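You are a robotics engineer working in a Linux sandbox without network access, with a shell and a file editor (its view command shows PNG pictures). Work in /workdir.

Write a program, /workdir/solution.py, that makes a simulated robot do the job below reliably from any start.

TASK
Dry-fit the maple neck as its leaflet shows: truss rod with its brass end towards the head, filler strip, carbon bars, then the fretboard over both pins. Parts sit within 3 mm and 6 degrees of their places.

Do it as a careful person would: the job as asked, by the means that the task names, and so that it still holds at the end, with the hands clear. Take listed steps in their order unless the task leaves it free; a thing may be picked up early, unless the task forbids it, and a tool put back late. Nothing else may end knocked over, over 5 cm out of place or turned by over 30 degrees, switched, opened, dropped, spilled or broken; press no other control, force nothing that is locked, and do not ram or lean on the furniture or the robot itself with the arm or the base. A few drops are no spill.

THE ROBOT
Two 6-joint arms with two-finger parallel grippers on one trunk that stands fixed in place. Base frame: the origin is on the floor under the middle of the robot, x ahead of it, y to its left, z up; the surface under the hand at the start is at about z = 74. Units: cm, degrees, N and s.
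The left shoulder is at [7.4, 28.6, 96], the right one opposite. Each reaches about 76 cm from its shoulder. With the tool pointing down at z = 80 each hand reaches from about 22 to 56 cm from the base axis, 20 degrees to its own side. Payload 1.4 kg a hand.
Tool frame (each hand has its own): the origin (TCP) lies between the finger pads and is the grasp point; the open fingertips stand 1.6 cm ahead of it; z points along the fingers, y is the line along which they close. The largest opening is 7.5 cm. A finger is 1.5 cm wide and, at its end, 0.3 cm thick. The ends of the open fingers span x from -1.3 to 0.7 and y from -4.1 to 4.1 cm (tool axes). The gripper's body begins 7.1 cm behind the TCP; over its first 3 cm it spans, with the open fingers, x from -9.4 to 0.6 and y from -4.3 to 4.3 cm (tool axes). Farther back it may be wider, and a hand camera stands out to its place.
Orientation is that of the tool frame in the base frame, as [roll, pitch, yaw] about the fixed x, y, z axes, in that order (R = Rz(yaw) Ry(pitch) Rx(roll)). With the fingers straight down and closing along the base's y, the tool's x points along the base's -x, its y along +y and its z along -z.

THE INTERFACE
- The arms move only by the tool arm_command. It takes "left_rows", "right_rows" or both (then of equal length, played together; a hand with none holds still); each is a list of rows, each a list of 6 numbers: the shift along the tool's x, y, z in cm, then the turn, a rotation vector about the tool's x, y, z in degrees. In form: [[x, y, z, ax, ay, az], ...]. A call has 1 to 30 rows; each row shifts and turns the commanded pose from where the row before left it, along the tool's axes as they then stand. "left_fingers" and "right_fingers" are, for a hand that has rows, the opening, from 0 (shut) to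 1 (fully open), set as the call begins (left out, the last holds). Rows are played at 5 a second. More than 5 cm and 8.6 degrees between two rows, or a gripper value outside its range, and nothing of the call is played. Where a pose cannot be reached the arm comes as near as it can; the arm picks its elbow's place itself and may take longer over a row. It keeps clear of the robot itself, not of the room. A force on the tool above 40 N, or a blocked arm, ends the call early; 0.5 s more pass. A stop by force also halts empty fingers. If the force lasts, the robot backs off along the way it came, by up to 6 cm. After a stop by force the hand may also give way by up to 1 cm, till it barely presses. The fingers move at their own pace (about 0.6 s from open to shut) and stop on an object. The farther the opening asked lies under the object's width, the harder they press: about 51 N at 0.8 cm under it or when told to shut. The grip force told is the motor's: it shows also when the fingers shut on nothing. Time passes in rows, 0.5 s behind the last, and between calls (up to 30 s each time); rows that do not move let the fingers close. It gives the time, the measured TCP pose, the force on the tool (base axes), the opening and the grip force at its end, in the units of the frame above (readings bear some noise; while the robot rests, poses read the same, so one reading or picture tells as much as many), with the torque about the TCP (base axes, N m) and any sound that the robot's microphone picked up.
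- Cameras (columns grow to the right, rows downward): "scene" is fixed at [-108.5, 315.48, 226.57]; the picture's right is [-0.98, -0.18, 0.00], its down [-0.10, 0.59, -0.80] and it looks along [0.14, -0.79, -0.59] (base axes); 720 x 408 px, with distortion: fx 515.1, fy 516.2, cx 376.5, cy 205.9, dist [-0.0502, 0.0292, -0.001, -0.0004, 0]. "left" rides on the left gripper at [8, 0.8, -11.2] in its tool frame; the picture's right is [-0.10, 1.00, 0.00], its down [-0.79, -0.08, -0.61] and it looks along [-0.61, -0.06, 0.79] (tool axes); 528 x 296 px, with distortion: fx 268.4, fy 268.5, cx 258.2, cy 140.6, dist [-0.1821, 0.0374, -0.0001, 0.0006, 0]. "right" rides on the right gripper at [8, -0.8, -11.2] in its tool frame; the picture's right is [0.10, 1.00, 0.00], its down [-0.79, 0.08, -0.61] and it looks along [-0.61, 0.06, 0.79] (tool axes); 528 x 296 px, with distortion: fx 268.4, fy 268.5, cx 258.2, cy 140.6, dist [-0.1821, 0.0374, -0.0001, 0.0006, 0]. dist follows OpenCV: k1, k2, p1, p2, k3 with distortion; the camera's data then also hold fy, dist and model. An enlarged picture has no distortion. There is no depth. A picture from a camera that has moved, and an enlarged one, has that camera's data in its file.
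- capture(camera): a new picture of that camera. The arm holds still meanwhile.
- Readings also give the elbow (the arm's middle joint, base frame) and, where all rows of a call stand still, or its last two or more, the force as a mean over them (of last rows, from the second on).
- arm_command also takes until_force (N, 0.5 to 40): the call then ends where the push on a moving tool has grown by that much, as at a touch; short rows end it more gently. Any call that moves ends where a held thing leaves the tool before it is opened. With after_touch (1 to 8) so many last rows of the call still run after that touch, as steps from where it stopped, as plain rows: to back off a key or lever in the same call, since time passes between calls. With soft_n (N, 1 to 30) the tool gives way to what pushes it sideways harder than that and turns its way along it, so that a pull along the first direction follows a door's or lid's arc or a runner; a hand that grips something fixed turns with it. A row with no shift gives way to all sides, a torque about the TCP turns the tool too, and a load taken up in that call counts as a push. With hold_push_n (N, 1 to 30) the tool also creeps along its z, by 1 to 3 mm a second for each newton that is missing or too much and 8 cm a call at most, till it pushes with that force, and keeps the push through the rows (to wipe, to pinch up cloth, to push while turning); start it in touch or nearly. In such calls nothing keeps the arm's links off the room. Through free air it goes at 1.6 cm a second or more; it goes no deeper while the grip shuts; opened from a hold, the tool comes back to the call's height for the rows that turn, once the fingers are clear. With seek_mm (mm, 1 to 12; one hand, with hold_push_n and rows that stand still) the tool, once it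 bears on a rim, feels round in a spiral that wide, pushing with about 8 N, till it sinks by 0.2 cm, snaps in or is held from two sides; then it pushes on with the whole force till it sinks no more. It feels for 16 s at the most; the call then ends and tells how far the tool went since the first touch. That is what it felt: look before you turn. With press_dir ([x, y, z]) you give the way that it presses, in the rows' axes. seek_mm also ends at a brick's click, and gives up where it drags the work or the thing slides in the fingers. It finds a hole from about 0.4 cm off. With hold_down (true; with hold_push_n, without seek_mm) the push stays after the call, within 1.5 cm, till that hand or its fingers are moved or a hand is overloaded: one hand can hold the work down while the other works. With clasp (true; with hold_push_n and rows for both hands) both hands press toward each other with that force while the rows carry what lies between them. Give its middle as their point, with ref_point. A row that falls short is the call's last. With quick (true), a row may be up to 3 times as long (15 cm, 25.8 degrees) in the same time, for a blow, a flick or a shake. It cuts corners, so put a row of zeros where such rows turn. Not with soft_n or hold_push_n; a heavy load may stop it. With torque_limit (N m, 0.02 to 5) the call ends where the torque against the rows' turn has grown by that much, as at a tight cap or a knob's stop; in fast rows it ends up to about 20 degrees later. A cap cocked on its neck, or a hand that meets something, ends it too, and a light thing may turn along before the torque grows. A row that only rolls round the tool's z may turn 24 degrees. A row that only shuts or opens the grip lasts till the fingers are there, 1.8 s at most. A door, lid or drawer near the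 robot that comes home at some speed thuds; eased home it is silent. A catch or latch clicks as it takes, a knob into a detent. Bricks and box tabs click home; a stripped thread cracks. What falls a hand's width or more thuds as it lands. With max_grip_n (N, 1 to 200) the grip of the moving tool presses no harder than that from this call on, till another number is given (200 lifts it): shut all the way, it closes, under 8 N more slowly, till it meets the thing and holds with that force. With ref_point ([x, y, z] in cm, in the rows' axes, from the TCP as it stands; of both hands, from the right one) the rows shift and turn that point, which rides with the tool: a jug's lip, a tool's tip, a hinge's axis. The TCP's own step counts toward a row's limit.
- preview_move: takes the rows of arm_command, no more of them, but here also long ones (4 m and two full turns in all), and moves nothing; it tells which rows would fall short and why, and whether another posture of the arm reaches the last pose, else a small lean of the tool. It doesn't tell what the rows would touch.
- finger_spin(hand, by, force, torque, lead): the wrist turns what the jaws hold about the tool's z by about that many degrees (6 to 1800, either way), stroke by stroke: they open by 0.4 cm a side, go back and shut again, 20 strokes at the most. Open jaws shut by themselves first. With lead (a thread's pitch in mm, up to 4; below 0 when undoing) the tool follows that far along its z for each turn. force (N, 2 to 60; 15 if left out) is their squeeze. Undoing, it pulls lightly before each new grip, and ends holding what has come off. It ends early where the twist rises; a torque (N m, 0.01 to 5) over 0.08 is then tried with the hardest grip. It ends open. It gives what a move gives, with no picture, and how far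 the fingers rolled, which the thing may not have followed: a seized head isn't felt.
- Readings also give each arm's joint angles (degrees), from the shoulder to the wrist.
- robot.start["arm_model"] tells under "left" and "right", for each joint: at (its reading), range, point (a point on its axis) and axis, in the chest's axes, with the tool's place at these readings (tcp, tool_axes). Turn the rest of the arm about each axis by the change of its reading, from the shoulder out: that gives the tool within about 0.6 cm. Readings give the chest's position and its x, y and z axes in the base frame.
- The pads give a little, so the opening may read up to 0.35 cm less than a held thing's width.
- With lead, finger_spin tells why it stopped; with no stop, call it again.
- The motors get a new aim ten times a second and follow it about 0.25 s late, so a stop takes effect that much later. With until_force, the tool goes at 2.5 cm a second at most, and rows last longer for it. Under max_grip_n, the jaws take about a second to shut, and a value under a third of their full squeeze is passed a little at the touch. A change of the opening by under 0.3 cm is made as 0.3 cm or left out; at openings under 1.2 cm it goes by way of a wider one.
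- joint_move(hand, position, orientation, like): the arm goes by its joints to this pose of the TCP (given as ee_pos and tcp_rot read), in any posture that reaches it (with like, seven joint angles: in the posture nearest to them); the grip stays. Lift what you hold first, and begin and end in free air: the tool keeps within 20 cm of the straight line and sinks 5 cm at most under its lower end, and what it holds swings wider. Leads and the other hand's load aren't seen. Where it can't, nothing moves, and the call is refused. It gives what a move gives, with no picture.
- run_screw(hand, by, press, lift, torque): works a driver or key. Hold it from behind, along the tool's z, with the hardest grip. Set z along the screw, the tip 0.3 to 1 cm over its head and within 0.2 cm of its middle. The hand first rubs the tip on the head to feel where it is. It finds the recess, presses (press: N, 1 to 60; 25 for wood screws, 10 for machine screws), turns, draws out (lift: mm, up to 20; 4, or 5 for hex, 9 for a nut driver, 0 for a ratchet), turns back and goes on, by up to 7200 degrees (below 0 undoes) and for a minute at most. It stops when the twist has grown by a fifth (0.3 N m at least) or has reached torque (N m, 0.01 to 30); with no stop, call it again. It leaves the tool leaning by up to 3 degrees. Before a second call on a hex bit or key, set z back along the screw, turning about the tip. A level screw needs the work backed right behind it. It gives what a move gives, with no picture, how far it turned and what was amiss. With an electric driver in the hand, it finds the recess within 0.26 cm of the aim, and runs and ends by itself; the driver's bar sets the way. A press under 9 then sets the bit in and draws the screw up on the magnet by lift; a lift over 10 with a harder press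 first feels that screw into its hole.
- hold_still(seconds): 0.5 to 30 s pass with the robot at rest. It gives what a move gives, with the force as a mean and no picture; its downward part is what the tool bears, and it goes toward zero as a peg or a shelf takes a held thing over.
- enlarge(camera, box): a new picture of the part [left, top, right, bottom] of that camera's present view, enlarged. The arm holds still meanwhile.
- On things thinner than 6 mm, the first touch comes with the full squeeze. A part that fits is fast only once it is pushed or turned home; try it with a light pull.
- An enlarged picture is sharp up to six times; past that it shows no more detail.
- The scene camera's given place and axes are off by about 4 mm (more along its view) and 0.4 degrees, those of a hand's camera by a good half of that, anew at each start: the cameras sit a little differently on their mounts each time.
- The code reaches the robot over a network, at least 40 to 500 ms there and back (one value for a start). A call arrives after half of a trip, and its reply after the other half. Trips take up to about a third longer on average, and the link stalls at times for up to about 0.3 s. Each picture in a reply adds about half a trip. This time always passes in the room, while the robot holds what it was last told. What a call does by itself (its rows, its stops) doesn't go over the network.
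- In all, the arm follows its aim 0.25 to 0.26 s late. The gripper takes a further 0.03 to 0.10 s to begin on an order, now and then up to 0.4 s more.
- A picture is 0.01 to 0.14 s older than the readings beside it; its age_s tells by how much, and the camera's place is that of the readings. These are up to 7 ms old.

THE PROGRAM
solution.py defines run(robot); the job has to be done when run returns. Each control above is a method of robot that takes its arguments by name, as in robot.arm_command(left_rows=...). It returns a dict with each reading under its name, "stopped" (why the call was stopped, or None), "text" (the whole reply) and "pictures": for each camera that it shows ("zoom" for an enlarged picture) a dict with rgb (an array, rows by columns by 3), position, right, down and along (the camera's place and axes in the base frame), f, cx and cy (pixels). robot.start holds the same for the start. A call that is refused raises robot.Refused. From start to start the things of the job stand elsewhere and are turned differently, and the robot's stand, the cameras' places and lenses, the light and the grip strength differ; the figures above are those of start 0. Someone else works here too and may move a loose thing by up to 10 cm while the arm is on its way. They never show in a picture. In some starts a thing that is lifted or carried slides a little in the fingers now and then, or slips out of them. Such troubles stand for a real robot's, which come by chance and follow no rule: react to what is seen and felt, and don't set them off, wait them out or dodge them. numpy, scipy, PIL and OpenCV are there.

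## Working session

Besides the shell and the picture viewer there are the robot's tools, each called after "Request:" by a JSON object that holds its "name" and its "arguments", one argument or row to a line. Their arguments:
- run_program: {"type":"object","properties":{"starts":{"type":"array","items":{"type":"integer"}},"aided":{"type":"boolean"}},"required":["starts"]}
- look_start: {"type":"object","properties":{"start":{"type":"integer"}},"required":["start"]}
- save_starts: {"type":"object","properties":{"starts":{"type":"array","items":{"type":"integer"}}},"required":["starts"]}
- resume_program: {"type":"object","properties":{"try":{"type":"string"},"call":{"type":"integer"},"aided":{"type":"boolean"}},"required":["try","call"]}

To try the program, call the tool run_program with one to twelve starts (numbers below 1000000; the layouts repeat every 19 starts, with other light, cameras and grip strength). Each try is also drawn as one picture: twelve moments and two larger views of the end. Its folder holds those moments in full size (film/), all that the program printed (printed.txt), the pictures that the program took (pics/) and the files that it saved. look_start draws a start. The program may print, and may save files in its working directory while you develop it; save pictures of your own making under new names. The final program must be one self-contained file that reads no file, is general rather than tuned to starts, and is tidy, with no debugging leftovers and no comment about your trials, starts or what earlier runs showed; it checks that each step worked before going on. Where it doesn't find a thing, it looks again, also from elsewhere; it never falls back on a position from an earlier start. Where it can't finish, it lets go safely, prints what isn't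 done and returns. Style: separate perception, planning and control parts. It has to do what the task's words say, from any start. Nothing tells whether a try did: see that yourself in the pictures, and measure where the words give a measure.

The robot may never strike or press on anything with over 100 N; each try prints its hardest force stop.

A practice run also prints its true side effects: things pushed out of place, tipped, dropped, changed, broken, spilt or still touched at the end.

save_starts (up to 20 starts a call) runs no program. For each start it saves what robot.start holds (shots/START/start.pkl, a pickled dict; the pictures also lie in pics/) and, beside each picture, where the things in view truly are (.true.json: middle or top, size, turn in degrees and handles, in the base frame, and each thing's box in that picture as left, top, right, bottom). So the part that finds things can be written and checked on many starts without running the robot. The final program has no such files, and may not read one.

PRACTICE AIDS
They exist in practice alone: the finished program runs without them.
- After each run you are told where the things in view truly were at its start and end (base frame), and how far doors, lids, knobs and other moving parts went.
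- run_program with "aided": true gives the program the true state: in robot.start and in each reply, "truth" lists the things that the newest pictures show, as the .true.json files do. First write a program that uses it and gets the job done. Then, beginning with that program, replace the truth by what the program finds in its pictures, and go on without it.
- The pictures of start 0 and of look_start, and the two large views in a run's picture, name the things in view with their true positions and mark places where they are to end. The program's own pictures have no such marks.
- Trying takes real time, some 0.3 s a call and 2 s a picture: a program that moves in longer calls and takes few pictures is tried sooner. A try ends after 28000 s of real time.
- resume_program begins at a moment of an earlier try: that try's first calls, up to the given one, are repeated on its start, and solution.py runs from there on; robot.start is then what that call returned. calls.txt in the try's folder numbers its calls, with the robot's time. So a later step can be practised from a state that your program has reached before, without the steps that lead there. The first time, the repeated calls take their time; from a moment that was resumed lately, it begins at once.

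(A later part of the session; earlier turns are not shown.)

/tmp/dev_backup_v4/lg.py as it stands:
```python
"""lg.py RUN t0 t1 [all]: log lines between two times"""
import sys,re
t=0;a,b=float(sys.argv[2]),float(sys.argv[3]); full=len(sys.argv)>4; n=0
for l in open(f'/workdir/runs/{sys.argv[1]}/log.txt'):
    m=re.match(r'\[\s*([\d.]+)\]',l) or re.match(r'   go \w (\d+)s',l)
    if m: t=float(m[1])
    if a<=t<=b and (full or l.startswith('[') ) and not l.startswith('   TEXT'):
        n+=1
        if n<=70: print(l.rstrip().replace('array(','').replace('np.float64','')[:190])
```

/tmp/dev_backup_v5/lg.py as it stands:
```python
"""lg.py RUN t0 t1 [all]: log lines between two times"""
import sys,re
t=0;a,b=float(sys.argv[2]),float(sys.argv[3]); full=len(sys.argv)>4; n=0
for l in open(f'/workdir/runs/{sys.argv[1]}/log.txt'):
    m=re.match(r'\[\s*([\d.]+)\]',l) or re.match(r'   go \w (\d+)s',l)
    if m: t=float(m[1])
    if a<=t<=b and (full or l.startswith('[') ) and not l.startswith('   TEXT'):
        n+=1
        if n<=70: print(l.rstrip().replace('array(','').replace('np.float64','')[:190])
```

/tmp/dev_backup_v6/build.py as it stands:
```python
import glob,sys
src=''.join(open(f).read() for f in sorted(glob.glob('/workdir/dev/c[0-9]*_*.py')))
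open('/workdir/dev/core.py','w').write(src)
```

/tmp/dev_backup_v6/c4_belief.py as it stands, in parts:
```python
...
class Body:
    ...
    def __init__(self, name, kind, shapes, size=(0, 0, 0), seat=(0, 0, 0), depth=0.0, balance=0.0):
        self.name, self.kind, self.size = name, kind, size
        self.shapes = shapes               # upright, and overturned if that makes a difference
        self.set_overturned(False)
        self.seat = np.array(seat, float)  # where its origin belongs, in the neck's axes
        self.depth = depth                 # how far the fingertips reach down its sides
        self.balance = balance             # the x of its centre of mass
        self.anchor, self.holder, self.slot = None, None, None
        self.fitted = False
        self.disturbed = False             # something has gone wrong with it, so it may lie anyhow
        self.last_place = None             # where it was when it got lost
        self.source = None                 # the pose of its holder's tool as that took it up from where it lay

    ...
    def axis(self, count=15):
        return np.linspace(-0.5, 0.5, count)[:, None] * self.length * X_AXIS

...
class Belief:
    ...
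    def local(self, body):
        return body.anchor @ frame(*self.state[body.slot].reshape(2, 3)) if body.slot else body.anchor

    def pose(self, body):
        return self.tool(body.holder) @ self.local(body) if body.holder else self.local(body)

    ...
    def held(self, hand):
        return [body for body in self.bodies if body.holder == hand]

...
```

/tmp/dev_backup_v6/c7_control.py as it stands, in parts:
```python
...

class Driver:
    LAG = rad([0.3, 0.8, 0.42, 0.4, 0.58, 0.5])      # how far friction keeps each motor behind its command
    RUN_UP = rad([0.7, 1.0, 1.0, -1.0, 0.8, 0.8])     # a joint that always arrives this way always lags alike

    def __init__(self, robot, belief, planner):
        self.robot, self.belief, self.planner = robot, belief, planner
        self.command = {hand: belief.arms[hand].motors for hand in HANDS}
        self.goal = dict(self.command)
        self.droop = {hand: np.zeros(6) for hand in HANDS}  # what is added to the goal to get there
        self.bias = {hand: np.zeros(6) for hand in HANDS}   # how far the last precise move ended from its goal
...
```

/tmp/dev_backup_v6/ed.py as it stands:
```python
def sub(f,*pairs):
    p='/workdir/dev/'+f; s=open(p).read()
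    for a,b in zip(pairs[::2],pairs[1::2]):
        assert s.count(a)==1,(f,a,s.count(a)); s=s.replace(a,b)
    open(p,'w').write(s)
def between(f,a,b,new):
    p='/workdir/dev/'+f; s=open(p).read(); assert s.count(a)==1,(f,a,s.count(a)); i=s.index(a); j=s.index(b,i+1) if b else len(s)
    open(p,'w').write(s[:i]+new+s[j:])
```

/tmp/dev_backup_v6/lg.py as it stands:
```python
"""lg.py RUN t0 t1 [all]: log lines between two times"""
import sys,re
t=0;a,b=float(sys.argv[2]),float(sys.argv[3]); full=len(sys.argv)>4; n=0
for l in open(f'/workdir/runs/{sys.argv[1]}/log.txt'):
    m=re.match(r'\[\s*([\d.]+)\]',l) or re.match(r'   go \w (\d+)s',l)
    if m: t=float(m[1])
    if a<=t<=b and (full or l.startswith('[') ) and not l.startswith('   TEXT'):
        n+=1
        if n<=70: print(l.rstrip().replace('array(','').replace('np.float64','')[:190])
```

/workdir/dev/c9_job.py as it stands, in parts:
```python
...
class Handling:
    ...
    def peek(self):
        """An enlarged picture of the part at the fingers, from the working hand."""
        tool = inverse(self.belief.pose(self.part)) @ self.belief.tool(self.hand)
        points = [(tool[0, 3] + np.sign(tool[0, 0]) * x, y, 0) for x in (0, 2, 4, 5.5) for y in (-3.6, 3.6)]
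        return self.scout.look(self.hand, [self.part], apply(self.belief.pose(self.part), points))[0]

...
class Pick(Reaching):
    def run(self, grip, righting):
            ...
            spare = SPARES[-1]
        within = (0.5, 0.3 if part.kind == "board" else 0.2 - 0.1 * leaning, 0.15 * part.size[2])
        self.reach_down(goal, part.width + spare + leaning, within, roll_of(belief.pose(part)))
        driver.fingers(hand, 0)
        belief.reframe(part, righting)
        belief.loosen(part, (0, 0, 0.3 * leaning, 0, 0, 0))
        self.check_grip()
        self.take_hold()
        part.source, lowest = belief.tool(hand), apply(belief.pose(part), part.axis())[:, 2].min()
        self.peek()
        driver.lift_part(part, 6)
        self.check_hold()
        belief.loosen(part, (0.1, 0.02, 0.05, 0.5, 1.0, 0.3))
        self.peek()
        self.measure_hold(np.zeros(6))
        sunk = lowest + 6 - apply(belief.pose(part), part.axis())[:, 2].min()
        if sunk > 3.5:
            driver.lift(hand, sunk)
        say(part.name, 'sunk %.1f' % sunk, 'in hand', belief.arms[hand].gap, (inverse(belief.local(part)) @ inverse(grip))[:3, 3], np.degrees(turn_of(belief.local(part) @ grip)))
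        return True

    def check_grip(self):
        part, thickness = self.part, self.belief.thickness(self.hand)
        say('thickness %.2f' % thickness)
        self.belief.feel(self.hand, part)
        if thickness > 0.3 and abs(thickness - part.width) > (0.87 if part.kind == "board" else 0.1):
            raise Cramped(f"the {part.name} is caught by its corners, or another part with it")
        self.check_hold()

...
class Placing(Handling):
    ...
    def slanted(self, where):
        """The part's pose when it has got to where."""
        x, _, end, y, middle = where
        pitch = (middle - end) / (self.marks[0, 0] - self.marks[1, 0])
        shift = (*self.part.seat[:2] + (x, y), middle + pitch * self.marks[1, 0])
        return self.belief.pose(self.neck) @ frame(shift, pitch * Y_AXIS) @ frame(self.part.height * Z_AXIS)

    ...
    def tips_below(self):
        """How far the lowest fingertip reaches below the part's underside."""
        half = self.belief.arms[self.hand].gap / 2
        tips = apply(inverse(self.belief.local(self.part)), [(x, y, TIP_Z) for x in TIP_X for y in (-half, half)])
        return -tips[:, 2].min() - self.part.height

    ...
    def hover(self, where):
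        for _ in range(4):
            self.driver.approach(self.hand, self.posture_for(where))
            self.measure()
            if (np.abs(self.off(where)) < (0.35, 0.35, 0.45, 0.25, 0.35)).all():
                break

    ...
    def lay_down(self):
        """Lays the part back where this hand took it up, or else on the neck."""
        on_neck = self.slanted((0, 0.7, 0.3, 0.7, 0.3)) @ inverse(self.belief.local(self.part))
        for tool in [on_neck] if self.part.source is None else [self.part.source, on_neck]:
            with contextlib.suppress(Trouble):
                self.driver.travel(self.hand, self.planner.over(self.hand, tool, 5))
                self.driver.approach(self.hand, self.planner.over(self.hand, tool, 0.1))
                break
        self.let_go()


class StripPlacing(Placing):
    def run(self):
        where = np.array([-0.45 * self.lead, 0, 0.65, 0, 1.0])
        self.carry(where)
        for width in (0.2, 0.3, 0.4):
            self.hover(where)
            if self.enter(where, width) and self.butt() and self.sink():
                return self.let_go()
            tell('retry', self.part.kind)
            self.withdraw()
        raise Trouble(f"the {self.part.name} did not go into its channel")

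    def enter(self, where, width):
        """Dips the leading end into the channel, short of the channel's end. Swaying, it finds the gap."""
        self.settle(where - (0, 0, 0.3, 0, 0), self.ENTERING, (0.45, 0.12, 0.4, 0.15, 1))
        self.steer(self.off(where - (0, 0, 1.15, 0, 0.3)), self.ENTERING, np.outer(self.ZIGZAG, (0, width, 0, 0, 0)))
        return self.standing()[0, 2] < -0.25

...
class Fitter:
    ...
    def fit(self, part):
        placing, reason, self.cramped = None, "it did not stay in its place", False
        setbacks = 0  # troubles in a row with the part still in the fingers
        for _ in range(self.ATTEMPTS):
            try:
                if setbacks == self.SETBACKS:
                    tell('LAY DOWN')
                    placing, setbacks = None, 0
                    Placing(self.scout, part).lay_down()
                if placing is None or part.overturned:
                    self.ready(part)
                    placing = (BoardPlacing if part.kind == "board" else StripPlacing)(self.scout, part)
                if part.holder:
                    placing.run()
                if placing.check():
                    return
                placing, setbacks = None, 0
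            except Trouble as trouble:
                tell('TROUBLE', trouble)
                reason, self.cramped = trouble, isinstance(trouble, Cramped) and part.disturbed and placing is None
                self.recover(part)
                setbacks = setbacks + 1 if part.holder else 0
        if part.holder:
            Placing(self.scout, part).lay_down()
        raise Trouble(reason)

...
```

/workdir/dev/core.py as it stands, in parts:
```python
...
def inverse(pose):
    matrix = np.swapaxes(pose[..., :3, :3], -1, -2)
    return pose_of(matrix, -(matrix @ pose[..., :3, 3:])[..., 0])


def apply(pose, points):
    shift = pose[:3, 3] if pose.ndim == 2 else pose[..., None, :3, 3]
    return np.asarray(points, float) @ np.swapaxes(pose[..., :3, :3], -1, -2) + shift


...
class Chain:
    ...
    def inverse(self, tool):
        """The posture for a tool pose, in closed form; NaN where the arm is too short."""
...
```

Request:
{"name": "run_program", "arguments": {
  "starts": [5,0,4,11,1,8],
  "aided": true
}}

```text
start 5: the program ran to its end; ended at 839 s after 631 calls; force stops 0; side effects: none; picture: runs/067_start5/film.png
truly, at the start (base frame, cm): truss rod middle [40.7, -17.2, 75.7], turned -83.0 degrees; mahogany filler strip middle [34.7, -17.9, 75.5], turned -83.0 degrees; carbon bar middle [37.7, -17.6, 75.7], turned -83.0 degrees; carbon bar middle [43.8, -17.6, 75.7], turned -83.0 degrees; slotted fretboard middle [65.0, -15.0, 75.5], turned -91.0 degrees; strip rest middle [39.2, -17.0, 74.7], turned -83.0 degrees; tuner bushing middle [36.5, 25.5, 75.6], turned -5.0 degrees; tuner bushing middle [36.5, 28.7, 75.6], turned -22.0 degrees; tuner bushing middle [36.5, 31.9, 75.6], turned -39.0 degrees; fretboard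 rest middle [65.0, -15.0, 74.6], turned -91.0 degrees; bushing block middle [36.5, 33.5, 74.8], turned -90.0 degrees; tuner bushing middle [36.5, 35.1, 75.6], turned -56.0 degrees; slotted bone nut middle [41.8, 33.5, 74.5], turned -86.0 degrees
truly, at the end (base frame, cm): truss rod middle [54.0, -11.3, 76.3], turned -90.0 degrees; slotted fretboard middle [54.0, -10.1, 77.7], turned -90.0 degrees; tuner bushing middle [36.5, 25.5, 75.6], turned -5.0 degrees; bushing block middle [36.5, 33.5, 74.8], turned -90.0 degrees; slotted bone nut middle [41.8, 33.5, 74.5], turned -86.0 degrees; strip rest middle [39.7, -16.7, 74.7], turned -83.0 degrees
[ 36.4] TIP truss rod 11
[ 46.2] TROUBLE the truss rod is not in the fingers
[151.3] rod r there True proud [] []
[184.6] TIP filler strip 11
[194.3] TROUBLE the filler strip is not in the fingers
[280.8] retry filler
[300.9] retry filler
[333.6] filler r there True proud [] [0.02 0.02]
[356.7] TIP first carbon bar -11
[366.7] TILT [ -0.31 -11.09   0.55] True
[417.7] bar r there True proud [] []
[449.3] TIP second carbon bar -15
[460.8] TROUBLE the second carbon bar is not in the fingers
[506.9] TROUBLE the second carbon bar is no longer where it was
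[565.5] TROUBLE the second carbon bar is no longer where it was
[670.0] bar r there True proud [] []
[717.9] TIP fretboard 11
[727.8] TILT [ 3.29 10.44  3.36] True
[768.3] left True [ 2.14 -0.6   0.07  2.13 -0.7   0.37  2.12 -0.8   0.67]
[832.7] left True [ 0.03 -0.03  0.1   0.03  0.02  0.07  0.03  0.06  0.04]
real 1003 sim 839.4 at 16:18:39

start 0: the program ran to its end; ended at 1183 s after 1039 calls; force stops 0; side effects: none; picture: runs/067_start0/film.png
truly, at the start (base frame, cm): truss rod middle [30.7, -10.5, 75.7], turned -96.0 degrees; mahogany filler strip middle [24.7, -9.8, 75.5], turned -96.0 degrees; carbon bar middle [27.7, -10.3, 75.7], turned -96.0 degrees; carbon bar middle [33.6, -11.7, 75.7], turned -96.0 degrees; slotted fretboard middle [56.1, 0.8, 75.5], turned -87.0 degrees; strip rest middle [29.2, -10.0, 74.7], turned -96.0 degrees; tuner bushing middle [26.5, 35.5, 75.6], turned -5.0 degrees; fretboard rest middle [56.1, 0.8, 74.6], turned -87.0 degrees; tuner bushing middle [26.5, 38.7, 75.6], turned -22.0 degrees; tuner bushing middle [26.5, 41.9, 75.6], turned -39.0 degrees; bushing block middle [26.5, 43.5, 74.8], turned -90.0 degrees; slotted bone nut middle [31.8, 43.5, 74.5], turned -86.0 degrees
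truly, at the end (base frame, cm): truss rod middle [44.0, -1.1, 76.3], turned -90.0 degrees; slotted fretboard middle [44.0, 0.0, 77.7], turned -90.0 degrees; bushing block middle [26.5, 43.5, 74.8], turned -90.0 degrees; strip rest middle [29.2, -10.0, 74.7], turned -96.0 degrees; gold tuner middle [28.6, 64.4, 76.0], turned -95.0 degrees; fretboard rest middle [56.1, 0.8, 74.6], turned -87.0 degrees
[ 31.4] TIP truss rod -15
[ 42.5] TILT [ -0.13 -15.15  -0.86] True
[ 85.9] rod r there True proud [] []
[114.7] TIP filler strip -11
[124.4] TROUBLE the filler strip is not in the fingers
[231.6] TROUBLE the right arm did not finish a move: stopped in row 3 (right hand): the held thing left the tool; the commanded pose is now the measured one
[249.0] filler r there True proud [] [-0.08 -0.1 ]
[284.1] TIP first carbon bar -15
[295.2] TILT [ -0.66 -11.27  -0.55] True
[308.6] TILT [-1.06 10.21 -1.37] True
[349.1] retry bar
[384.7] bar l there True proud [] []
[420.9] TIP second carbon bar 15
[432.4] TILT [-0.38 14.75 -0.26] True
[461.1] retry bar
[472.9] retry bar
[505.9] retry bar
[508.6] TROUBLE the second carbon bar did not go into its channel
[542.8] retry bar
[555.2] retry bar
[591.2] retry bar
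[593.7] TROUBLE the second carbon bar did not go into its channel
[628.6] retry bar
[642.1] retry bar
[679.5] retry bar
[682.1] TROUBLE the second carbon bar did not go into its channel
[696.3] retry bar
[709.9] retry bar
[743.5] retry bar
[746.1] TROUBLE the second carbon bar did not go into its channel
[748.8] LAY DOWN
[776.1] TROUBLE the second carbon bar is no longer where it was
[850.1] TROUBLE the fingers did not get to the second carbon bar
[957.1] bar r there True proud [] []
[988.4] TIP fretboard 15
[999.6] TILT [-0.69 15.12  1.18] True
[1041.2] left True [ 2.36 -0.46  0.71  2.37 -0.34  0.39  2.38 -0.23  0.07]
[1072.2] TROUBLE the fingers did not get to the fretboard
[1178.0] left True [-0.02 -0.05  0.08 -0.02 -0.05  0.07 -0.02 -0.04  0.06]
real 1558 sim 1183.0 at 16:28:21

start 4: the program ran to its end; ended at 1610 s after 1558 calls; force stops 0; side effects: none; picture: runs/067_start4/film.png
truly, at the start (base frame, cm): truss rod middle [39.5, -3.1, 75.7], turned -40.0 degrees; mahogany filler strip middle [35.6, -7.7, 75.5], turned -40.0 degrees; carbon bar middle [37.6, -5.5, 75.7], turned -40.0 degrees; carbon bar middle [42.0, -1.4, 75.7], turned -40.0 degrees; slotted fretboard middle [46.4, 25.9, 75.5], turned -48.0 degrees; strip rest middle [38.2, -4.1, 74.7], turned -40.0 degrees; fretboard rest middle [46.4, 25.9, 74.6], turned -48.0 degrees; neck leaflet middle [61.3, 33.3, 87.3], turned -44.0 degrees
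truly, at the end (base frame, cm): slotted fretboard middle [38.2, 17.0, 77.7], turned -45.0 degrees; fretboard rest middle [46.4, 25.8, 74.6], turned -48.0 degrees; strip rest middle [38.4, -3.8, 74.7], turned -40.0 degrees; neck leaflet middle [61.3, 33.3, 87.3], turned -44.0 degrees; bushing block middle [-5.0, 35.4, 74.8], turned -45.0 degrees
[ 38.4] TIP truss rod 7
[ 47.4] TROUBLE the left arm did not finish a move: stopped in row 10 (left hand): the held thing left the tool; the commanded pose is now the measured one
[193.6] rod l there True proud [] []
[233.0] TIP filler strip -11
[242.8] TROUBLE the filler strip is not in the fingers
[334.4] retry filler
[365.2] filler l there True proud [] [-0.04 -0.04]
[394.2] TIP first carbon bar 15
[405.1] TILT [ 0.04 14.35 -0.17] True
[426.2] retry bar
[437.8] retry bar
[474.0] retry bar
[476.5] TROUBLE the first carbon bar did not go into its channel
[513.0] retry bar
[524.5] retry bar
[558.7] retry bar
[561.1] TROUBLE the first carbon bar did not go into its channel
[596.1] retry bar
[632.0] retry bar
[666.9] retry bar
[669.4] TROUBLE the first carbon bar did not go into its channel
[704.4] retry bar
[739.5] retry bar
[774.4] retry bar
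[776.8] TROUBLE the first carbon bar did not go into its channel
[779.5] LAY DOWN
[804.5] TROUBLE the first carbon bar is no longer where it was
[895.6] retry bar
[925.5] bar l there True proud [] []
[957.1] TIP second carbon bar 15
[968.0] TILT [-0.3  14.21  0.36] True
[1013.8] retry bar
[1048.2] retry bar
[1084.5] retry bar
[1087.0] TROUBLE the second carbon bar did not go into its channel
[1101.2] retry bar
[1134.0] retry bar
[1170.8] retry bar
[1173.2] TROUBLE the second carbon bar did not go into its channel
[1187.4] retry bar
[1199.0] retry bar
[1234.9] retry bar
[1237.3] TROUBLE the second carbon bar did not go into its channel
[1274.1] retry bar
[1303.1] retry bar
[1339.3] retry bar
[1341.8] TROUBLE the second carbon bar did not go into its channel
[1344.5] LAY DOWN
[1367.0] TROUBLE the second carbon bar is no longer where it was
[1466.1] bar l there True proud [] []
[1492.6] TIP fretboard 15
[1503.6] TILT [-0.61 14.33 -0.27] True
[1539.8] left True [ 2.22 -0.4   0.69  2.21 -0.58  0.38  2.2  -0.76  0.07]
[1601.7] left True [-0.01  0.04  0.08 -0.01  0.02  0.03 -0.01  0.   -0.02]
real 2291 sim 1609.8 at 16:40:33

start 11: the program ran to its end; ended at 652 s after 526 calls; force stops 0; side effects: none; picture: runs/067_start11/film.png
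truly, at the start (base frame, cm): truss rod middle [35.1, 2.3, 75.7], turned -91.0 degrees; mahogany filler strip middle [29.1, 2.4, 75.5], turned -91.0 degrees; carbon bar middle [32.1, 2.3, 75.7], turned -91.0 degrees; carbon bar middle [38.1, 1.4, 75.7], turned -91.0 degrees; slotted fretboard middle [60.6, -7.2, 75.5], turned -88.0 degrees; strip rest middle [33.6, 2.7, 74.7], turned -91.0 degrees; tuner bushing middle [31.5, 35.5, 75.6], turned -5.0 degrees; fretboard rest middle [60.6, -7.2, 74.6], turned -88.0 degrees; tuner bushing middle [31.5, 38.7, 75.6], turned -22.0 degrees; tuner bushing middle [31.5, 41.9, 75.6], turned -39.0 degrees; bushing block middle [31.5, 43.5, 74.8], turned -90.0 degrees; tuner bushing middle [31.5, 45.1, 75.6], turned -56.0 degrees
truly, at the end (base frame, cm): slotted fretboard middle [49.0, 0.0, 77.7], turned -90.0 degrees; bushing block middle [31.5, 43.5, 74.8], turned -90.0 degrees; strip rest middle [33.3, 2.6, 74.7], turned -91.0 degrees; gold tuner middle [33.6, 58.5, 76.0], turned -90.0 degrees; gold tuner middle [33.6, 64.4, 76.0], turned -95.0 degrees
[ 37.3] TIP truss rod -7
[ 46.4] TILT [ 0.05 -6.72 -0.2 ] True
[ 72.3] retry rod
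[102.5] rod r there True proud [] []
[130.3] TIP filler strip -7
[139.8] TILT [-0.07 -7.01  0.16] True
[167.7] retry filler
[179.4] retry filler
[199.9] retry filler
[204.0] TROUBLE the filler strip did not go into its channel
[254.2] filler l there True proud [] [0.04 0.04]
[280.4] TIP first carbon bar 15
[291.6] TILT [-0.3  15.56 -0.1 ] True
[337.9] bar l there True proud [] []
[363.3] TIP second carbon bar -7
[372.2] TILT [ 0.14 -7.15  0.36] True
[410.2] bar l there True proud [] []
[472.7] TIP fretboard 15
[484.9] TILT [ 1.1  14.95 -0.49] True
[536.2] TROUBLE the right arm did not finish a move: stopped in row 28 (right hand): the held thing left the tool; the commanded pose is now the measured one
[645.7] left True [-0.05  0.04  0.04 -0.05  0.01  0.08 -0.05 -0.01  0.11]
real 850 sim 651.6 at 16:16:06

start 1: the program ran to its end; ended at 794 s after 493 calls; force stops 0; side effects: none; picture: runs/067_start1/film.png
truly, at the start (base frame, cm): truss rod middle [31.2, -19.8, 75.7], turned -137.0 degrees; mahogany filler strip middle [27.1, -15.4, 75.5], turned -137.0 degrees; carbon bar middle [29.1, -17.7, 75.7], turned -137.0 degrees; carbon bar middle [32.6, -22.6, 75.7], turned -137.0 degrees; slotted fretboard middle [44.4, -41.7, 75.5], turned -135.0 degrees; fretboard rest middle [44.4, -41.7, 74.6], turned -135.0 degrees; strip rest middle [30.4, -18.5, 74.7], turned -137.0 degrees; neck leaflet middle [57.5, -50.6, 87.3], turned -134.0 degrees; tuner bushing middle [50.9, 6.4, 75.6], turned -50.0 degrees; tuner bushing middle [53.2, 8.6, 75.6], turned -67.0 degrees; tuner bushing middle [55.4, 10.9, 75.6], turned -84.0 degrees; bushing block middle [56.6, 12.0, 74.8], turned -135.0 degrees; tuner bushing middle [57.7, 13.2, 75.6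], turned -101.0 degrees; slotted bone nut middle [60.3, 8.3, 74.5], turned -131.0 degrees; tuner bushing middle [60.0, 15.4, 75.6], turned -118.0 degrees
truly, at the end (base frame, cm): slotted fretboard middle [38.2, -31.1, 77.7], turned -135.0 degrees; strip rest middle [30.2, -18.2, 74.7], turned -136.0 degrees; fretboard rest middle [44.4, -41.7, 74.6], turned -135.0 degrees; tuner bushing middle [50.9, 6.4, 75.6], turned -50.0 degrees; tuner bushing middle [53.2, 8.6, 75.6], turned -67.0 degrees; neck leaflet middle [57.5, -50.6, 87.3], turned -134.0 degrees; tuner bushing middle [55.4, 10.9, 75.6], turned -84.0 degrees; tuner bushing middle [57.7, 13.2, 75.6], turned -101.0 degrees; bushing block middle [56.6, 12.0, 74.8], turned -135.0 degrees; tuner bushing middle [60.0, 15.4, 75.6], turned -118.0 degrees; tuner bushing middle [62.2, 17.7, 75.6], turned -135.0 degrees
[ 56.6] TIP truss rod -7
[ 65.9] TILT [ 0.17 -6.86 -0.47] True
[112.2] rod r there True proud [] []
[158.5] TIP filler strip 15
[170.7] TILT [ 0.49 -5.33  0.2 ] True
[219.9] filler r there True proud [] [0.02 0.02]
[258.6] TIP first carbon bar -7
[268.2] TILT [ 0.24 -6.5  -0.24] True
[312.9] bar r there True proud [] []
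[356.5] TIP second carbon bar 11
[367.5] TILT [ 0.14 -5.34 -0.28] True
[410.0] bar r there True proud [] []
[437.4] TIP fretboard -11
[448.3] TILT [ -0.02 -10.79   0.04] True
[474.8] TROUBLE the right arm did not finish a move: stopped in row 6 (right hand): the held thing left the tool; the commanded pose is now the measured one
[556.0] TROUBLE the right arm did not finish a move: stopped in row 10 (right hand): the held thing left the tool; the commanded pose is now the measured one
[655.2] TROUBLE the right arm did not finish a move: stopped in row 9 (right hand): the held thing left the tool; the commanded pose is now the measured one
[784.8] left True [-0.01  0.05  0.07 -0.01  0.07  0.06 -0.01  0.08  0.04]
real 917 sim 793.4 at 16:17:12

start 8: the program ran to its end; ended at 713 s after 579 calls; force stops 0; side effects: none; picture: runs/067_start8/film.png
truly, at the start (base frame, cm): truss rod middle [41.7, -13.0, 75.7], turned -93.0 degrees; mahogany filler strip middle [35.7, -12.6, 75.5], turned -93.0 degrees; carbon bar middle [38.7, -12.9, 75.7], turned -93.0 degrees; carbon bar middle [44.7, -14.0, 75.7], turned -93.0 degrees; slotted fretboard middle [65.1, -10.8, 75.5], turned -88.0 degrees; strip rest middle [40.2, -12.5, 74.7], turned -93.0 degrees; tuner bushing middle [36.5, 35.5, 75.6], turned -5.0 degrees; fretboard rest middle [65.1, -10.8, 74.6], turned -88.0 degrees; tuner bushing middle [36.5, 38.7, 75.6], turned -22.0 degrees
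truly, at the end (base frame, cm): slotted fretboard middle [54.1, 0.0, 77.7], turned -90.0 degrees; bushing block middle [36.5, 43.5, 74.8], turned -90.0 degrees; strip rest middle [40.2, -12.5, 74.7], turned -92.0 degrees; gold tuner middle [38.6, 58.5, 76.0], turned -90.0 degrees; gold tuner middle [38.6, 64.4, 76.0], turned -95.0 degrees
[ 33.0] TIP truss rod 15
[ 44.2] TILT [ 0.18 14.87 -0.39] True
[ 97.0] rod r there True proud [] []
[126.6] TIP filler strip 7
[142.7] TILT [ 0.02  6.61 -0.  ] True
[179.2] filler r there True proud [] [0.04 0.04]
[206.6] TIP first carbon bar 7
[215.4] TILT [-0.06  0.01  0.27] False
[225.3] TILT [ 0.17  6.84 -0.23] True
[239.8] retry bar
[252.3] retry bar
[287.9] bar r there True proud [] []
[312.4] TIP second carbon bar 7
[321.1] TILT [ 0.03  6.66 -0.2 ] True
[339.6] retry bar
[378.5] bar r there True proud [] []
[429.7] TIP fretboard 15
[441.9] TROUBLE the fretboard is not in the fingers
[592.4] left True [ 2.24 -0.61  0.09  2.23 -0.65  0.4   2.23 -0.68  0.71]
[642.7] left True [ 2.47 -0.88  0.7   2.49 -0.68  0.38  2.51 -0.48  0.06]
[707.1] left True [-0.02  0.07  0.05 -0.02  0.04  0.08 -0.02  0.02  0.1 ]
real 936 sim 713.3 at 16:17:31
```

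```bash
cd /workdir; python3 dev/seat.py 067; python3 dev/lg.py 067_start4 394 477 | cut -c1-190; python3 dev/lg.py 067_start0 432 510 | cut -c1-190 | head -40
```

```text
0 rod(1.10 -0.00 76.3 t0 y0) str(-0.20 0.00 77.1 t0 y0) bar+(0.10 1.40 76.9 t0 y0) bar-(-0.10 -1.40 76.9 t0 y0)
1 rod(1.13 -0.00 76.3 t0 y0) str(-0.07 -0.07 77.1 t0 y0) bar+(0.07 1.34 76.9 t0 y0) bar-(-0.07 -1.34 76.9 t0 y0)
11 rod(1.20 -0.00 76.3 t0 y0) str(0.00 0.00 77.1 t0 y0) bar+(0.10 1.40 76.9 t0 y0) bar-(0.10 -1.40 76.9 t0 y0)
4 rod(1.06 -0.07 76.3 t0 y0) str(-0.14 0.00 77.1 t0 y0) bar+(0.07 1.34 76.9 t0 y0) bar-(0.07 -1.48 76.9 t0 y0)
5 rod(1.30 -0.00 76.3 t0 y0) str(-0.00 -0.10 77.1 t0 y0) bar+(-0.10 1.40 76.9 t0 y0) bar-(-0.10 -1.30 76.9 t0 y0)
8 rod(1.10 -0.00 76.3 t0 y0) str(0.00 0.00 77.1 t0 y0) bar+(0.00 1.40 76.9 t0 y0) bar-(-0.00 -1.30 76.9 t0 y0)
[394.2] thickness 0.49
[394.2] TIP first carbon bar 15
[405.1] see [3, 0, 0]
[405.1] tilts [-5. -2. -1. -0.  7. 13. 14. 14. 18. 18. 18.  5.  2.]
[405.1] see [3, 2, 3]
[405.1] TILT [ 0.04 14.35 -0.17] True
[410.3] first carbon bar sunk 4.3 in hand 0.39 [-0.14 -0.01 -0.54] [-0.18 14.33 -0.07]
[417.4] see [3, 2, 3]
[420.5] hover sW [-0.45  0.04  0.45 -0.45 -0.02  0.84 -0.44 -0.07  1.23]
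[426.2] enter sW [-0.33 -0.16 -0.18 -0.33  0.    0.22 -0.32  0.17  0.62]
[426.2] retry bar
[428.5] withdraw sW [-0.47 -0.34  2.02 -0.46 -0.07  2.57 -0.45  0.2   3.12]
[430.9] hover sW [-0.48  0.12  0.56 -0.48  0.12  0.98 -0.47  0.12  1.4 ]
[437.8] enter sW [-0.22 -0.24 -0.14 -0.22 -0.12  0.27 -0.21 -0.01  0.68]
[437.8] retry bar
[440.2] withdraw sW [-0.24 -0.44  2.22 -0.23 -0.19  2.63 -0.23  0.05  3.04]
[442.7] hover sW [-0.42  0.01  0.63 -0.42  0.03  0.99 -0.42  0.05  1.34]
[451.5] enter sW [-0.61  0.04 -0.59 -0.6   0.02  0.1  -0.58 -0.01  0.78]
[453.4] butt ss [-0.53  0.18 -0.81 -0.51  0.02  0.06 -0.49 -0.14  0.92]
[455.3] butt ss [-0.52  0.18 -1.09 -0.48  0.01  0.05 -0.44 -0.16  1.2 ]
[457.1] butt ss [-0.51  0.22 -1.12 -0.48  0.02  0.05 -0.44 -0.19  1.22]
[459.0] butt ss [ 0.11  0.2  -0.82  0.14 -0.06  0.07  0.16 -0.31  0.96]
[460.7] sink sW [ 0.05  0.17 -0.67  0.07 -0.06  0.08  0.08 -0.29  0.82]
[462.3] sink sW [ 0.04  0.16 -0.59  0.05 -0.06  0.07  0.07 -0.29  0.74]
[464.0] sink sW [ 0.05  0.1  -0.47  0.06 -0.07  0.07  0.07 -0.24  0.62]
[465.7] sink sW [ 0.07  0.09 -0.46  0.08 -0.07  0.08  0.08 -0.24  0.61]
[467.3] sink sW [ 0.08  0.07 -0.44  0.08 -0.08  0.08  0.09 -0.22  0.6 ]
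[469.0] sink sW [ 0.08  0.07 -0.44  0.09 -0.07  0.08  0.09 -0.22  0.6 ]
[470.7] sink sW [ 0.08  0.06 -0.43  0.09 -0.08  0.08  0.09 -0.21  0.6 ]
[472.4] sink sW [ 0.06  0.07 -0.44  0.06 -0.07  0.08  0.07 -0.21  0.6 ]
[474.0] sink sW [ 0.08  0.06 -0.44  0.09 -0.08  0.08  0.1  -0.21  0.61]
[474.0] retry bar
[476.5] withdraw sW [-0.02  0.05  1.66 -0.01 -0.15  2.29  0.   -0.35  2.92]
[476.5] TROUBLE the first carbon bar did not go into its channel
[432.4] see [0, 0, 0]
[432.4] tilts [ 1.  1.  2.  1.  2.  1.  5. 20. 20. 20. 20. 20. 19.]
[432.4] see [2, 2, 3]
[432.4] TILT [-0.38 14.75 -0.26] True
[438.0] second carbon bar sunk 4.4 in hand 0.39 [-0.33 -0.04 -0.79] [-0.39 14.53 -0.08]
[443.5] see [3, 2, 3]
[446.7] hover sW [-0.41 -0.01  0.1  -0.41 -0.    0.4  -0.41  0.01  0.7 ]
[449.6] hover sW [-0.53 -0.11 -0.   -0.53 -0.09  0.38 -0.52 -0.07  0.75]
[452.5] hover sW [-0.57 -0.04  0.09 -0.57 -0.04  0.49 -0.56 -0.04  0.88]
[455.4] hover sW [-0.45  0.06  0.74 -0.45  0.05  0.96 -0.45  0.04  1.17]
[461.1] enter sW [-0.48 -0.03 -0.11 -0.47 -0.08  0.38 -0.47 -0.12  0.85]
[461.1] retry bar
[463.5] withdraw sW [-0.72  0.14  2.05 -0.71 -0.02  2.55 -0.7  -0.17  3.04]
[466.0] hover sW [-0.67  0.01  0.69 -0.66  0.    1.06 -0.66  0.    1.43]
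[472.9] enter sW [-0.38 -0.13 -0.07 -0.38 -0.12  0.38 -0.37 -0.1   0.81]
[472.9] retry bar
[475.2] withdraw sW [-0.52  0.1   2.09 -0.52  0.02  2.52 -0.51 -0.06  2.94]
[477.8] hover sW [-0.67  0.14  0.69 -0.67  0.05  1.01 -0.66 -0.04  1.32]
[479.4] enter/settle sW [-0.65 -0.04  0.23 -0.64 -0.06  0.83 -0.63 -0.09  1.41]
[486.6] enter sW [-0.53 -0.   -0.42 -0.51  0.02  0.36 -0.49  0.05  1.11]
[488.5] butt ss [-0.53  0.13 -0.82 -0.49  0.03  0.35 -0.46 -0.07  1.49]
[490.4] butt ss [ 0.02  0.12 -1.05  0.07 -0.08  0.35  0.13 -0.27  1.73]
[492.3] sink ss [ 0.09  0.11 -0.53  0.11  0.03  0.36  0.13 -0.05  1.22]
[494.0] sink sW [ 0.08  0.11 -0.48  0.1   0.03  0.36  0.12 -0.04  1.18]
[495.7] sink sW [ 0.09  0.12 -0.47  0.11  0.03  0.37  0.12 -0.05  1.19]
[497.4] sink sW [ 0.09  0.12 -0.46  0.11  0.04  0.36  0.13 -0.04  1.16]
[499.1] sink sW [ 0.09  0.14 -0.56  0.11  0.04  0.37  0.14 -0.06  1.28]
[500.8] sink ss [ 0.08  0.15 -0.54  0.1   0.04  0.36  0.12 -0.07  1.25]
[502.5] sink sW [ 0.09  0.16 -0.43  0.1   0.05  0.36  0.12 -0.06  1.13]
[504.2] sink sW [ 0.08  0.18 -0.45  0.1   0.05  0.36  0.11 -0.07  1.15]
[505.9] sink ss [ 0.07  0.18 -0.63  0.1   0.05  0.36  0.13 -0.07  1.33]
[505.9] retry bar
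[508.6] withdraw sW [-0.07  0.19  1.54 -0.04 -0.    2.48 -0.02 -0.2   3.39]
[508.6] TROUBLE the second carbon bar did not go into its channel
```

```bash
cd /workdir/dev; grep -h -o "sunk [-0-9.]*" ../runs/067_*/log.txt | sort | uniq -c | tr '\n' ' '; PYTHONPATH=. python3 - <<'E'
from ed import *
sub('c4_belief.py','''# the pose of its holder's tool as that took it up from where it lay''','''# its pose and its holder's as it was taken up from where it lay''')
sub('c7_control.py','''class Driver:
''','''class BadGrip(Trouble):
    """A part cannot be set in its place the way it is held."""


class Driver:
''')
sub('c9_job.py','''        part.source, lowest = belief.tool(hand), apply(belief.pose(part), part.axis())[:, 2].min()
        self.peek()
''','''        part.source, lowest = (belief.pose(part), belief.tool(hand)), self.lowest()
        self.peek()
''',
'''        sunk = lowest + 6 - apply(belief.pose(part), part.axis())[:, 2].min()
        if sunk > 3.5:
''','''        sunk = lowest + 6 - self.lowest()
        if sunk > 3.5:  # one end hangs low
''',
'''    def check_grip(self):
''','''    def lowest(self):
        return apply(self.belief.pose(self.part), self.part.axis())[:, 2].min()

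    def check_grip(self):
''',
'''        on_neck = self.slanted((0, 0.7, 0.3, 0.7, 0.3)) @ inverse(self.belief.local(self.part))
        for tool in [on_neck] if self.part.source is None else [self.part.source, on_neck]:
''','''        grip, source = inverse(self.belief.local(self.part)), self.part.source
        on_neck = self.slanted((0, 0.7, 0.3, 0.7, 0.3)) @ grip
        for tool in [source[0] @ grip, source[1], on_neck] if source else [on_neck]:
''',
'''            self.hover(where)
            if self.enter(where, width)''','''            self.hover(where)
            if self.tips_below() > -0.04:
                raise BadGrip(f"the fingertips reach below the {self.part.name}")
            if self.enter(where, width)''',
'''                if setbacks == self.SETBACKS:
''','''                if setbacks >= self.SETBACKS:
''',
'''                setbacks = setbacks + 1 if part.holder else 0
''','''                setbacks = 0 if part.holder is None else self.SETBACKS if isinstance(trouble, BadGrip) else setbacks + 1
''')
E
python3 build.py; sed -n '/def fit(self/,/def run(self/p' c9_job.py; cp sol_tip.py ../solution.py
```

```text
      2 sunk -0.3       2 sunk 0.1       1 sunk 0.2       1 sunk 0.3       1 sunk 0.5       2 sunk 0.6       1 sunk 0.9       3 sunk 1.0       2 sunk 1.1       1 sunk 1.2       1 sunk 1.4       1 sunk 1.6       1 sunk 1.8       1 sunk 2.1       1 sunk 2.2       1 sunk 2.3       1 sunk 2.5       2 sunk 2.6       2 sunk 2.7       1 sunk 3.9       1 sunk 4.1       1 sunk 4.3       1 sunk 4.4       1 sunk 4.7       1 sunk 5.0       1 sunk 5.2       1 sunk 5.3       2 sunk 5.5       1 sunk 5.8       1 sunk 6.7       1 sunk 7.0     def fit(self, part):
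        placing, reason, self.cramped = None, "it did not stay in its place", False
        setbacks = 0  # troubles in a row with the part still in the fingers
        for _ in range(self.ATTEMPTS):
            try:
                if setbacks >= self.SETBACKS:
                    tell('LAY DOWN')
                    placing, setbacks = None, 0
                    Placing(self.scout, part).lay_down()
                if placing is None or part.overturned:
                    self.ready(part)
                    placing = (BoardPlacing if part.kind == "board" else StripPlacing)(self.scout, part)
                if part.holder:
                    placing.run()
                if placing.check():
                    return
                placing, setbacks = None, 0
            except Trouble as trouble:
                tell('TROUBLE', trouble)
                reason, self.cramped = trouble, isinstance(trouble, Cramped) and part.disturbed and placing is None
                self.recover(part)
                setbacks = 0 if part.holder is None else self.SETBACKS if isinstance(trouble, BadGrip) else setbacks + 1
        if part.holder:
            Placing(self.scout, part).lay_down()
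        raise Trouble(reason)

    def run(self):
```

Request:
{"name": "run_program", "arguments": {
  "starts": [0,4,14,7],
  "aided": true
}}

```text
start 0: the program ran to its end; ended at 895 s after 670 calls; force stops 0; side effects: none; picture: runs/068_start0/film.png
truly, at the start (base frame, cm): truss rod middle [30.7, -10.5, 75.7], turned -96.0 degrees; mahogany filler strip middle [24.7, -9.8, 75.5], turned -96.0 degrees; carbon bar middle [27.7, -10.3, 75.7], turned -96.0 degrees; carbon bar middle [33.6, -11.7, 75.7], turned -96.0 degrees; slotted fretboard middle [56.1, 0.8, 75.5], turned -87.0 degrees; strip rest middle [29.2, -10.0, 74.7], turned -96.0 degrees; tuner bushing middle [26.5, 35.5, 75.6], turned -5.0 degrees; fretboard rest middle [56.1, 0.8, 74.6], turned -87.0 degrees; tuner bushing middle [26.5, 38.7, 75.6], turned -22.0 degrees; tuner bushing middle [26.5, 41.9, 75.6], turned -39.0 degrees; bushing block middle [26.5, 43.5, 74.8], turned -90.0 degrees; slotted bone nut middle [31.8, 43.5, 74.5], turned -86.0 degrees
truly, at the end (base frame, cm): slotted fretboard middle [44.1, 0.0, 77.7], turned -90.0 degrees; bushing block middle [26.5, 43.5, 74.8], turned -90.0 degrees; strip rest middle [29.6, -10.1, 74.7], turned -96.0 degrees; gold tuner middle [28.6, 64.4, 76.0], turned -95.0 degrees; fretboard rest middle [56.0, 0.7, 74.6], turned -87.0 degrees
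[ 32.4] TIP truss rod -15
[ 43.5] TILT [ -0.33 -15.25  -0.71] True
[ 87.5] rod r there True proud [] []
[116.8] TIP filler strip -11
[126.5] TILT [ -0.12 -11.     0.16] True
[178.0] filler r there True proud [] [-0.06 -0.08]
[208.9] TIP first carbon bar -15
[220.1] TILT [ -0.02 -12.77   0.59] True
[226.3] TROUBLE the left arm did not finish a move: stopped in row 7 (left hand): the held thing left the tool; the commanded pose is now the measured one
[273.4] TROUBLE the first carbon bar is no longer where it was
[333.6] TROUBLE the first carbon bar is not in the fingers
[387.5] TROUBLE the first carbon bar is no longer where it was
[436.1] TROUBLE the first carbon bar is no longer where it was
[494.6] PASS first carbon bar right True
[500.0] TROUBLE the right arm has no free way
[502.1] PASS first carbon bar right True
[504.4] TROUBLE the right arm has no free way
[504.4] PASS first carbon bar right True
[506.8] TROUBLE the right arm has no free way
[506.8] PASS first carbon bar right True
[509.2] TROUBLE the right arm has no free way
[509.2] LAY DOWN
[546.1] PASS first carbon bar left True
[617.8] bar r there True proud [] []
[645.1] TIP second carbon bar 15
[656.0] TILT [-0.43 14.68 -0.05] True
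[670.4] TROUBLE the fingertips reach below the second carbon bar
[673.2] LAY DOWN
[737.9] bar l there True proud [] []
[761.2] TIP fretboard 15
[772.6] TILT [-0.53 14.84  0.85] True
[807.9] left True [ 2.31 -0.77  0.69  2.34 -0.5   0.39  2.36 -0.23  0.08]
[889.5] left True [0.   0.05 0.08 0.   0.05 0.07 0.   0.06 0.07]
real 1162 sim 894.7 at 17:03:22

start 4: the program ran to its end; ended at 2247 s after 1662 calls; force stops 0; side effects: none; picture: runs/068_start4/film.png
truly, at the start (base frame, cm): truss rod middle [39.5, -3.1, 75.7], turned -40.0 degrees; mahogany filler strip middle [35.6, -7.7, 75.5], turned -40.0 degrees; carbon bar middle [37.6, -5.5, 75.7], turned -40.0 degrees; carbon bar middle [42.0, -1.4, 75.7], turned -40.0 degrees; slotted fretboard middle [46.4, 25.9, 75.5], turned -48.0 degrees; strip rest middle [38.2, -4.1, 74.7], turned -40.0 degrees; fretboard rest middle [46.4, 25.9, 74.6], turned -48.0 degrees; neck leaflet middle [61.3, 33.3, 87.3], turned -44.0 degrees
truly, at the end (base frame, cm): truss rod middle [38.9, 16.2, 76.3], turned -45.0 degrees; mahogany filler strip middle [38.1, 17.0, 77.1], turned -45.0 degrees; carbon bar middle [39.2, 17.9, 76.9], turned -45.0 degrees; carbon bar middle [42.8, -0.9, 75.7], turned -39.0 degrees; slotted fretboard middle [46.4, 25.9, 75.5], turned -48.0 degrees; fretboard rest middle [46.4, 25.9, 74.6], turned -48.0 degrees; strip rest middle [38.7, -3.5, 74.7], turned -39.0 degrees; neck leaflet middle [61.3, 33.3, 87.3], turned -44.0 degrees; bushing block middle [-5.0, 35.4, 74.8], turned -45.0 degrees
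 TROUBLE the truss rod is no longer where it was
[157.4] TROUBLE the left arm did not finish a move: stopped in row 7 (left hand): the held thing left the tool; the commanded pose is now the measured one
[244.8] TROUBLE the fingers did not get to the truss rod
[364.5] retry rod
[397.3] retry rod
[427.4] retry rod
[429.8] TROUBLE the truss rod did not go into its channel
[462.9] retry rod
[492.2] retry rod
[522.2] retry rod
[524.7] TROUBLE the truss rod did not go into its channel
[559.0] retry rod
[588.7] retry rod
[619.2] retry rod
[621.6] TROUBLE the truss rod did not go into its channel
[654.7] retry rod
[684.2] retry rod
[718.4] retry rod
[720.9] TROUBLE the truss rod did not go into its channel
[723.6] LAY DOWN
[755.7] TROUBLE the truss rod is not in the fingers
[847.5] retry rod
[879.1] rod l there True proud [] []
[912.7] TIP filler strip -11
[922.5] TILT [ -0.27 -10.61  -0.28] True
[971.9] filler l there True proud [] [0. 0.]
[1001.4] TIP first carbon bar 15
[1012.3] TILT [-0.39 14.21 -0.41] True
[1030.8] TROUBLE the fingertips reach below the first carbon bar
[1033.5] LAY DOWN
[1056.4] TROUBLE the first carbon bar is no longer where it was
[1188.0] bar l there True proud [] []
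[1221.9] TIP second carbon bar 15
[1232.6] TILT [-0.39 13.72  0.1 ] True
[1247.7] TROUBLE the fingertips reach below the second carbon bar
[1250.5] LAY DOWN
[1276.6] TROUBLE the second carbon bar is no longer where it was
[1335.5] TROUBLE the second carbon bar is no longer where it was
[1393.8] TROUBLE the second carbon bar is no longer where it was
[1456.8] TROUBLE the second carbon bar is no longer where it was
[1520.1] TROUBLE the second carbon bar is no longer where it was
[1578.2] TROUBLE the second carbon bar is no longer where it was
[1639.8] TROUBLE the second carbon bar is no longer where it was
[1697.4] TROUBLE the second carbon bar is no longer where it was
[1760.2] TROUBLE the second carbon bar is no longer where it was
[1824.1] TROUBLE the second carbon bar is no longer where it was
[1883.1] TROUBLE the second carbon bar is no longer where it was
[1946.5] TROUBLE the second carbon bar is no longer where it was
[2000.7] TROUBLE the second carbon bar is no longer where it was
[2068.3] TROUBLE the second carbon bar is no longer where it was
[2124.4] TROUBLE the second carbon bar is no longer where it was
[2182.9] TROUBLE the second carbon bar is no longer where it was
[2236.1] TROUBLE the second carbon bar is no longer where it was
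real 2943 sim 2247.4 at 17:33:03

start 14: the program ran to its end; ended at 561 s after 437 calls; force stops 0; side effects: none; picture: runs/068_start14/film.png
truly, at the start (base frame, cm): truss rod middle [30.5, -7.9, 75.7], turned -97.0 degrees; mahogany filler strip middle [24.6, -7.1, 75.5], turned -97.0 degrees; carbon bar middle [27.6, -7.6, 75.7], turned -97.0 degrees; carbon bar middle [33.4, -9.2, 75.7], turned -97.0 degrees; slotted fretboard middle [56.1, -4.4, 75.5], turned -90.0 degrees; strip rest middle [29.1, -7.4, 74.7], turned -97.0 degrees; fretboard rest middle [56.1, -4.4, 74.6], turned -90.0 degrees; slotted bone nut middle [31.8, 38.5, 74.5], turned -86.0 degrees; bushing block middle [26.5, 38.5, 74.8], turned -90.0 degrees; neck leaflet middle [72.3, -11.2, 87.3], turned -92.0 degrees
truly, at the end (base frame, cm): slotted fretboard middle [44.0, -5.0, 77.7], turned -90.0 degrees; bushing block middle [26.5, 38.5, 74.8], turned -90.0 degrees; strip rest middle [29.6, -7.5, 74.7], turned -97.0 degrees; gold tuner middle [28.6, 59.4, 76.0], turned -95.0 degrees; fretboard rest middle [56.3, -4.3, 74.6], turned -90.0 degrees; gold tuner middle [28.7, 64.8, 76.0], turned -78.0 degrees
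[ 38.7] TIP truss rod -15
[ 50.2] TILT [  0.02 -11.87  -1.05] True
[117.2] rod r there True proud [] []
[147.2] TIP filler strip 7
[156.1] TILT [-0.13  6.53 -0.08] True
[203.1] filler l there True proud [] [0.12 0.14]
[240.9] TIP first carbon bar -7
[250.1] TILT [ 0.31 -6.8  -0.63] True
[295.0] retry bar
[330.8] bar r there True proud [] []
[370.7] TIP second carbon bar -11
[381.2] TILT [  0.12 -11.04   0.13] True
[431.6] bar r there True proud [] []
[473.9] TIP fretboard -7
[555.5] left True [0.04 0.04 0.08 0.04 0.04 0.07 0.04 0.04 0.07]
real 784 sim 561.1 at 16:57:03

start 7: the program ran to its end; ended at 713 s after 580 calls; force stops 0; side effects: none; picture: runs/068_start7/film.png
truly, at the start (base frame, cm): truss rod middle [40.5, 3.9, 75.7], turned -51.0 degrees; mahogany filler strip middle [35.9, 0.1, 75.5], turned -51.0 degrees; carbon bar middle [38.3, 2.0, 75.7], turned -51.0 degrees; carbon bar middle [43.4, 5.2, 75.7], turned -51.0 degrees; slotted fretboard middle [56.4, 21.9, 75.5], turned -45.0 degrees; strip rest middle [39.2, 3.2, 74.7], turned -51.0 degrees; fretboard rest middle [56.4, 21.9, 74.6], turned -45.0 degrees; neck leaflet middle [63.7, 39.3, 87.3], turned -44.0 degrees; bushing block middle [2.1, 35.4, 74.8], turned -45.0 degrees
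truly, at the end (base frame, cm): slotted fretboard middle [45.3, 17.0, 77.7], turned -45.0 degrees; bushing block middle [2.1, 35.4, 74.8], turned -45.0 degrees; strip rest middle [39.7, 3.7, 74.7], turned -51.0 degrees; fretboard rest middle [56.4, 22.0, 74.6], turned -45.0 degrees; neck leaflet middle [63.7, 39.3, 87.3], turned -44.0 degrees
[ 39.6] TIP truss rod 11
[ 49.3] TILT [-0.03 10.43  0.15] True
[ 94.6] rod l there True proud [] []
[125.5] TIP filler strip 11
[135.3] TILT [-0.09  9.84  0.03] True
[146.8] TROUBLE the fingertips reach below the filler strip
[149.5] LAY DOWN
[223.4] filler l there True proud [] [0.18 0.18]
[272.1] filler l there True proud [] [0.18 0.18]
[314.8] filler l there True proud [] [0.16 0.16]
[343.8] TIP first carbon bar 11
[353.2] TILT [-0.04 10.22 -0.23] True
[364.3] TROUBLE the fingertips reach below the first carbon bar
[366.9] LAY DOWN
[430.7] bar l there True proud [] []
[454.5] TIP second carbon bar -15
[465.8] TILT [-0.3  -3.06 -0.29] True
[472.6] TILT [ -0.26 -11.67  -0.01] True
[478.6] TROUBLE the fingertips reach below the second carbon bar
[481.3] LAY DOWN
[544.0] bar l there True proud [] []
[579.5] TIP fretboard 15
[590.8] TILT [ 0.01 14.06 -0.27] True
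[635.0] left True [ 2.3  -0.33  0.76  2.3  -0.4   0.41  2.3  -0.47  0.07]
[706.5] left True [ 0.05  0.03  0.06  0.05  0.    0.08  0.05 -0.03  0.09]
real 960 sim 713.2 at 17:00:00
```

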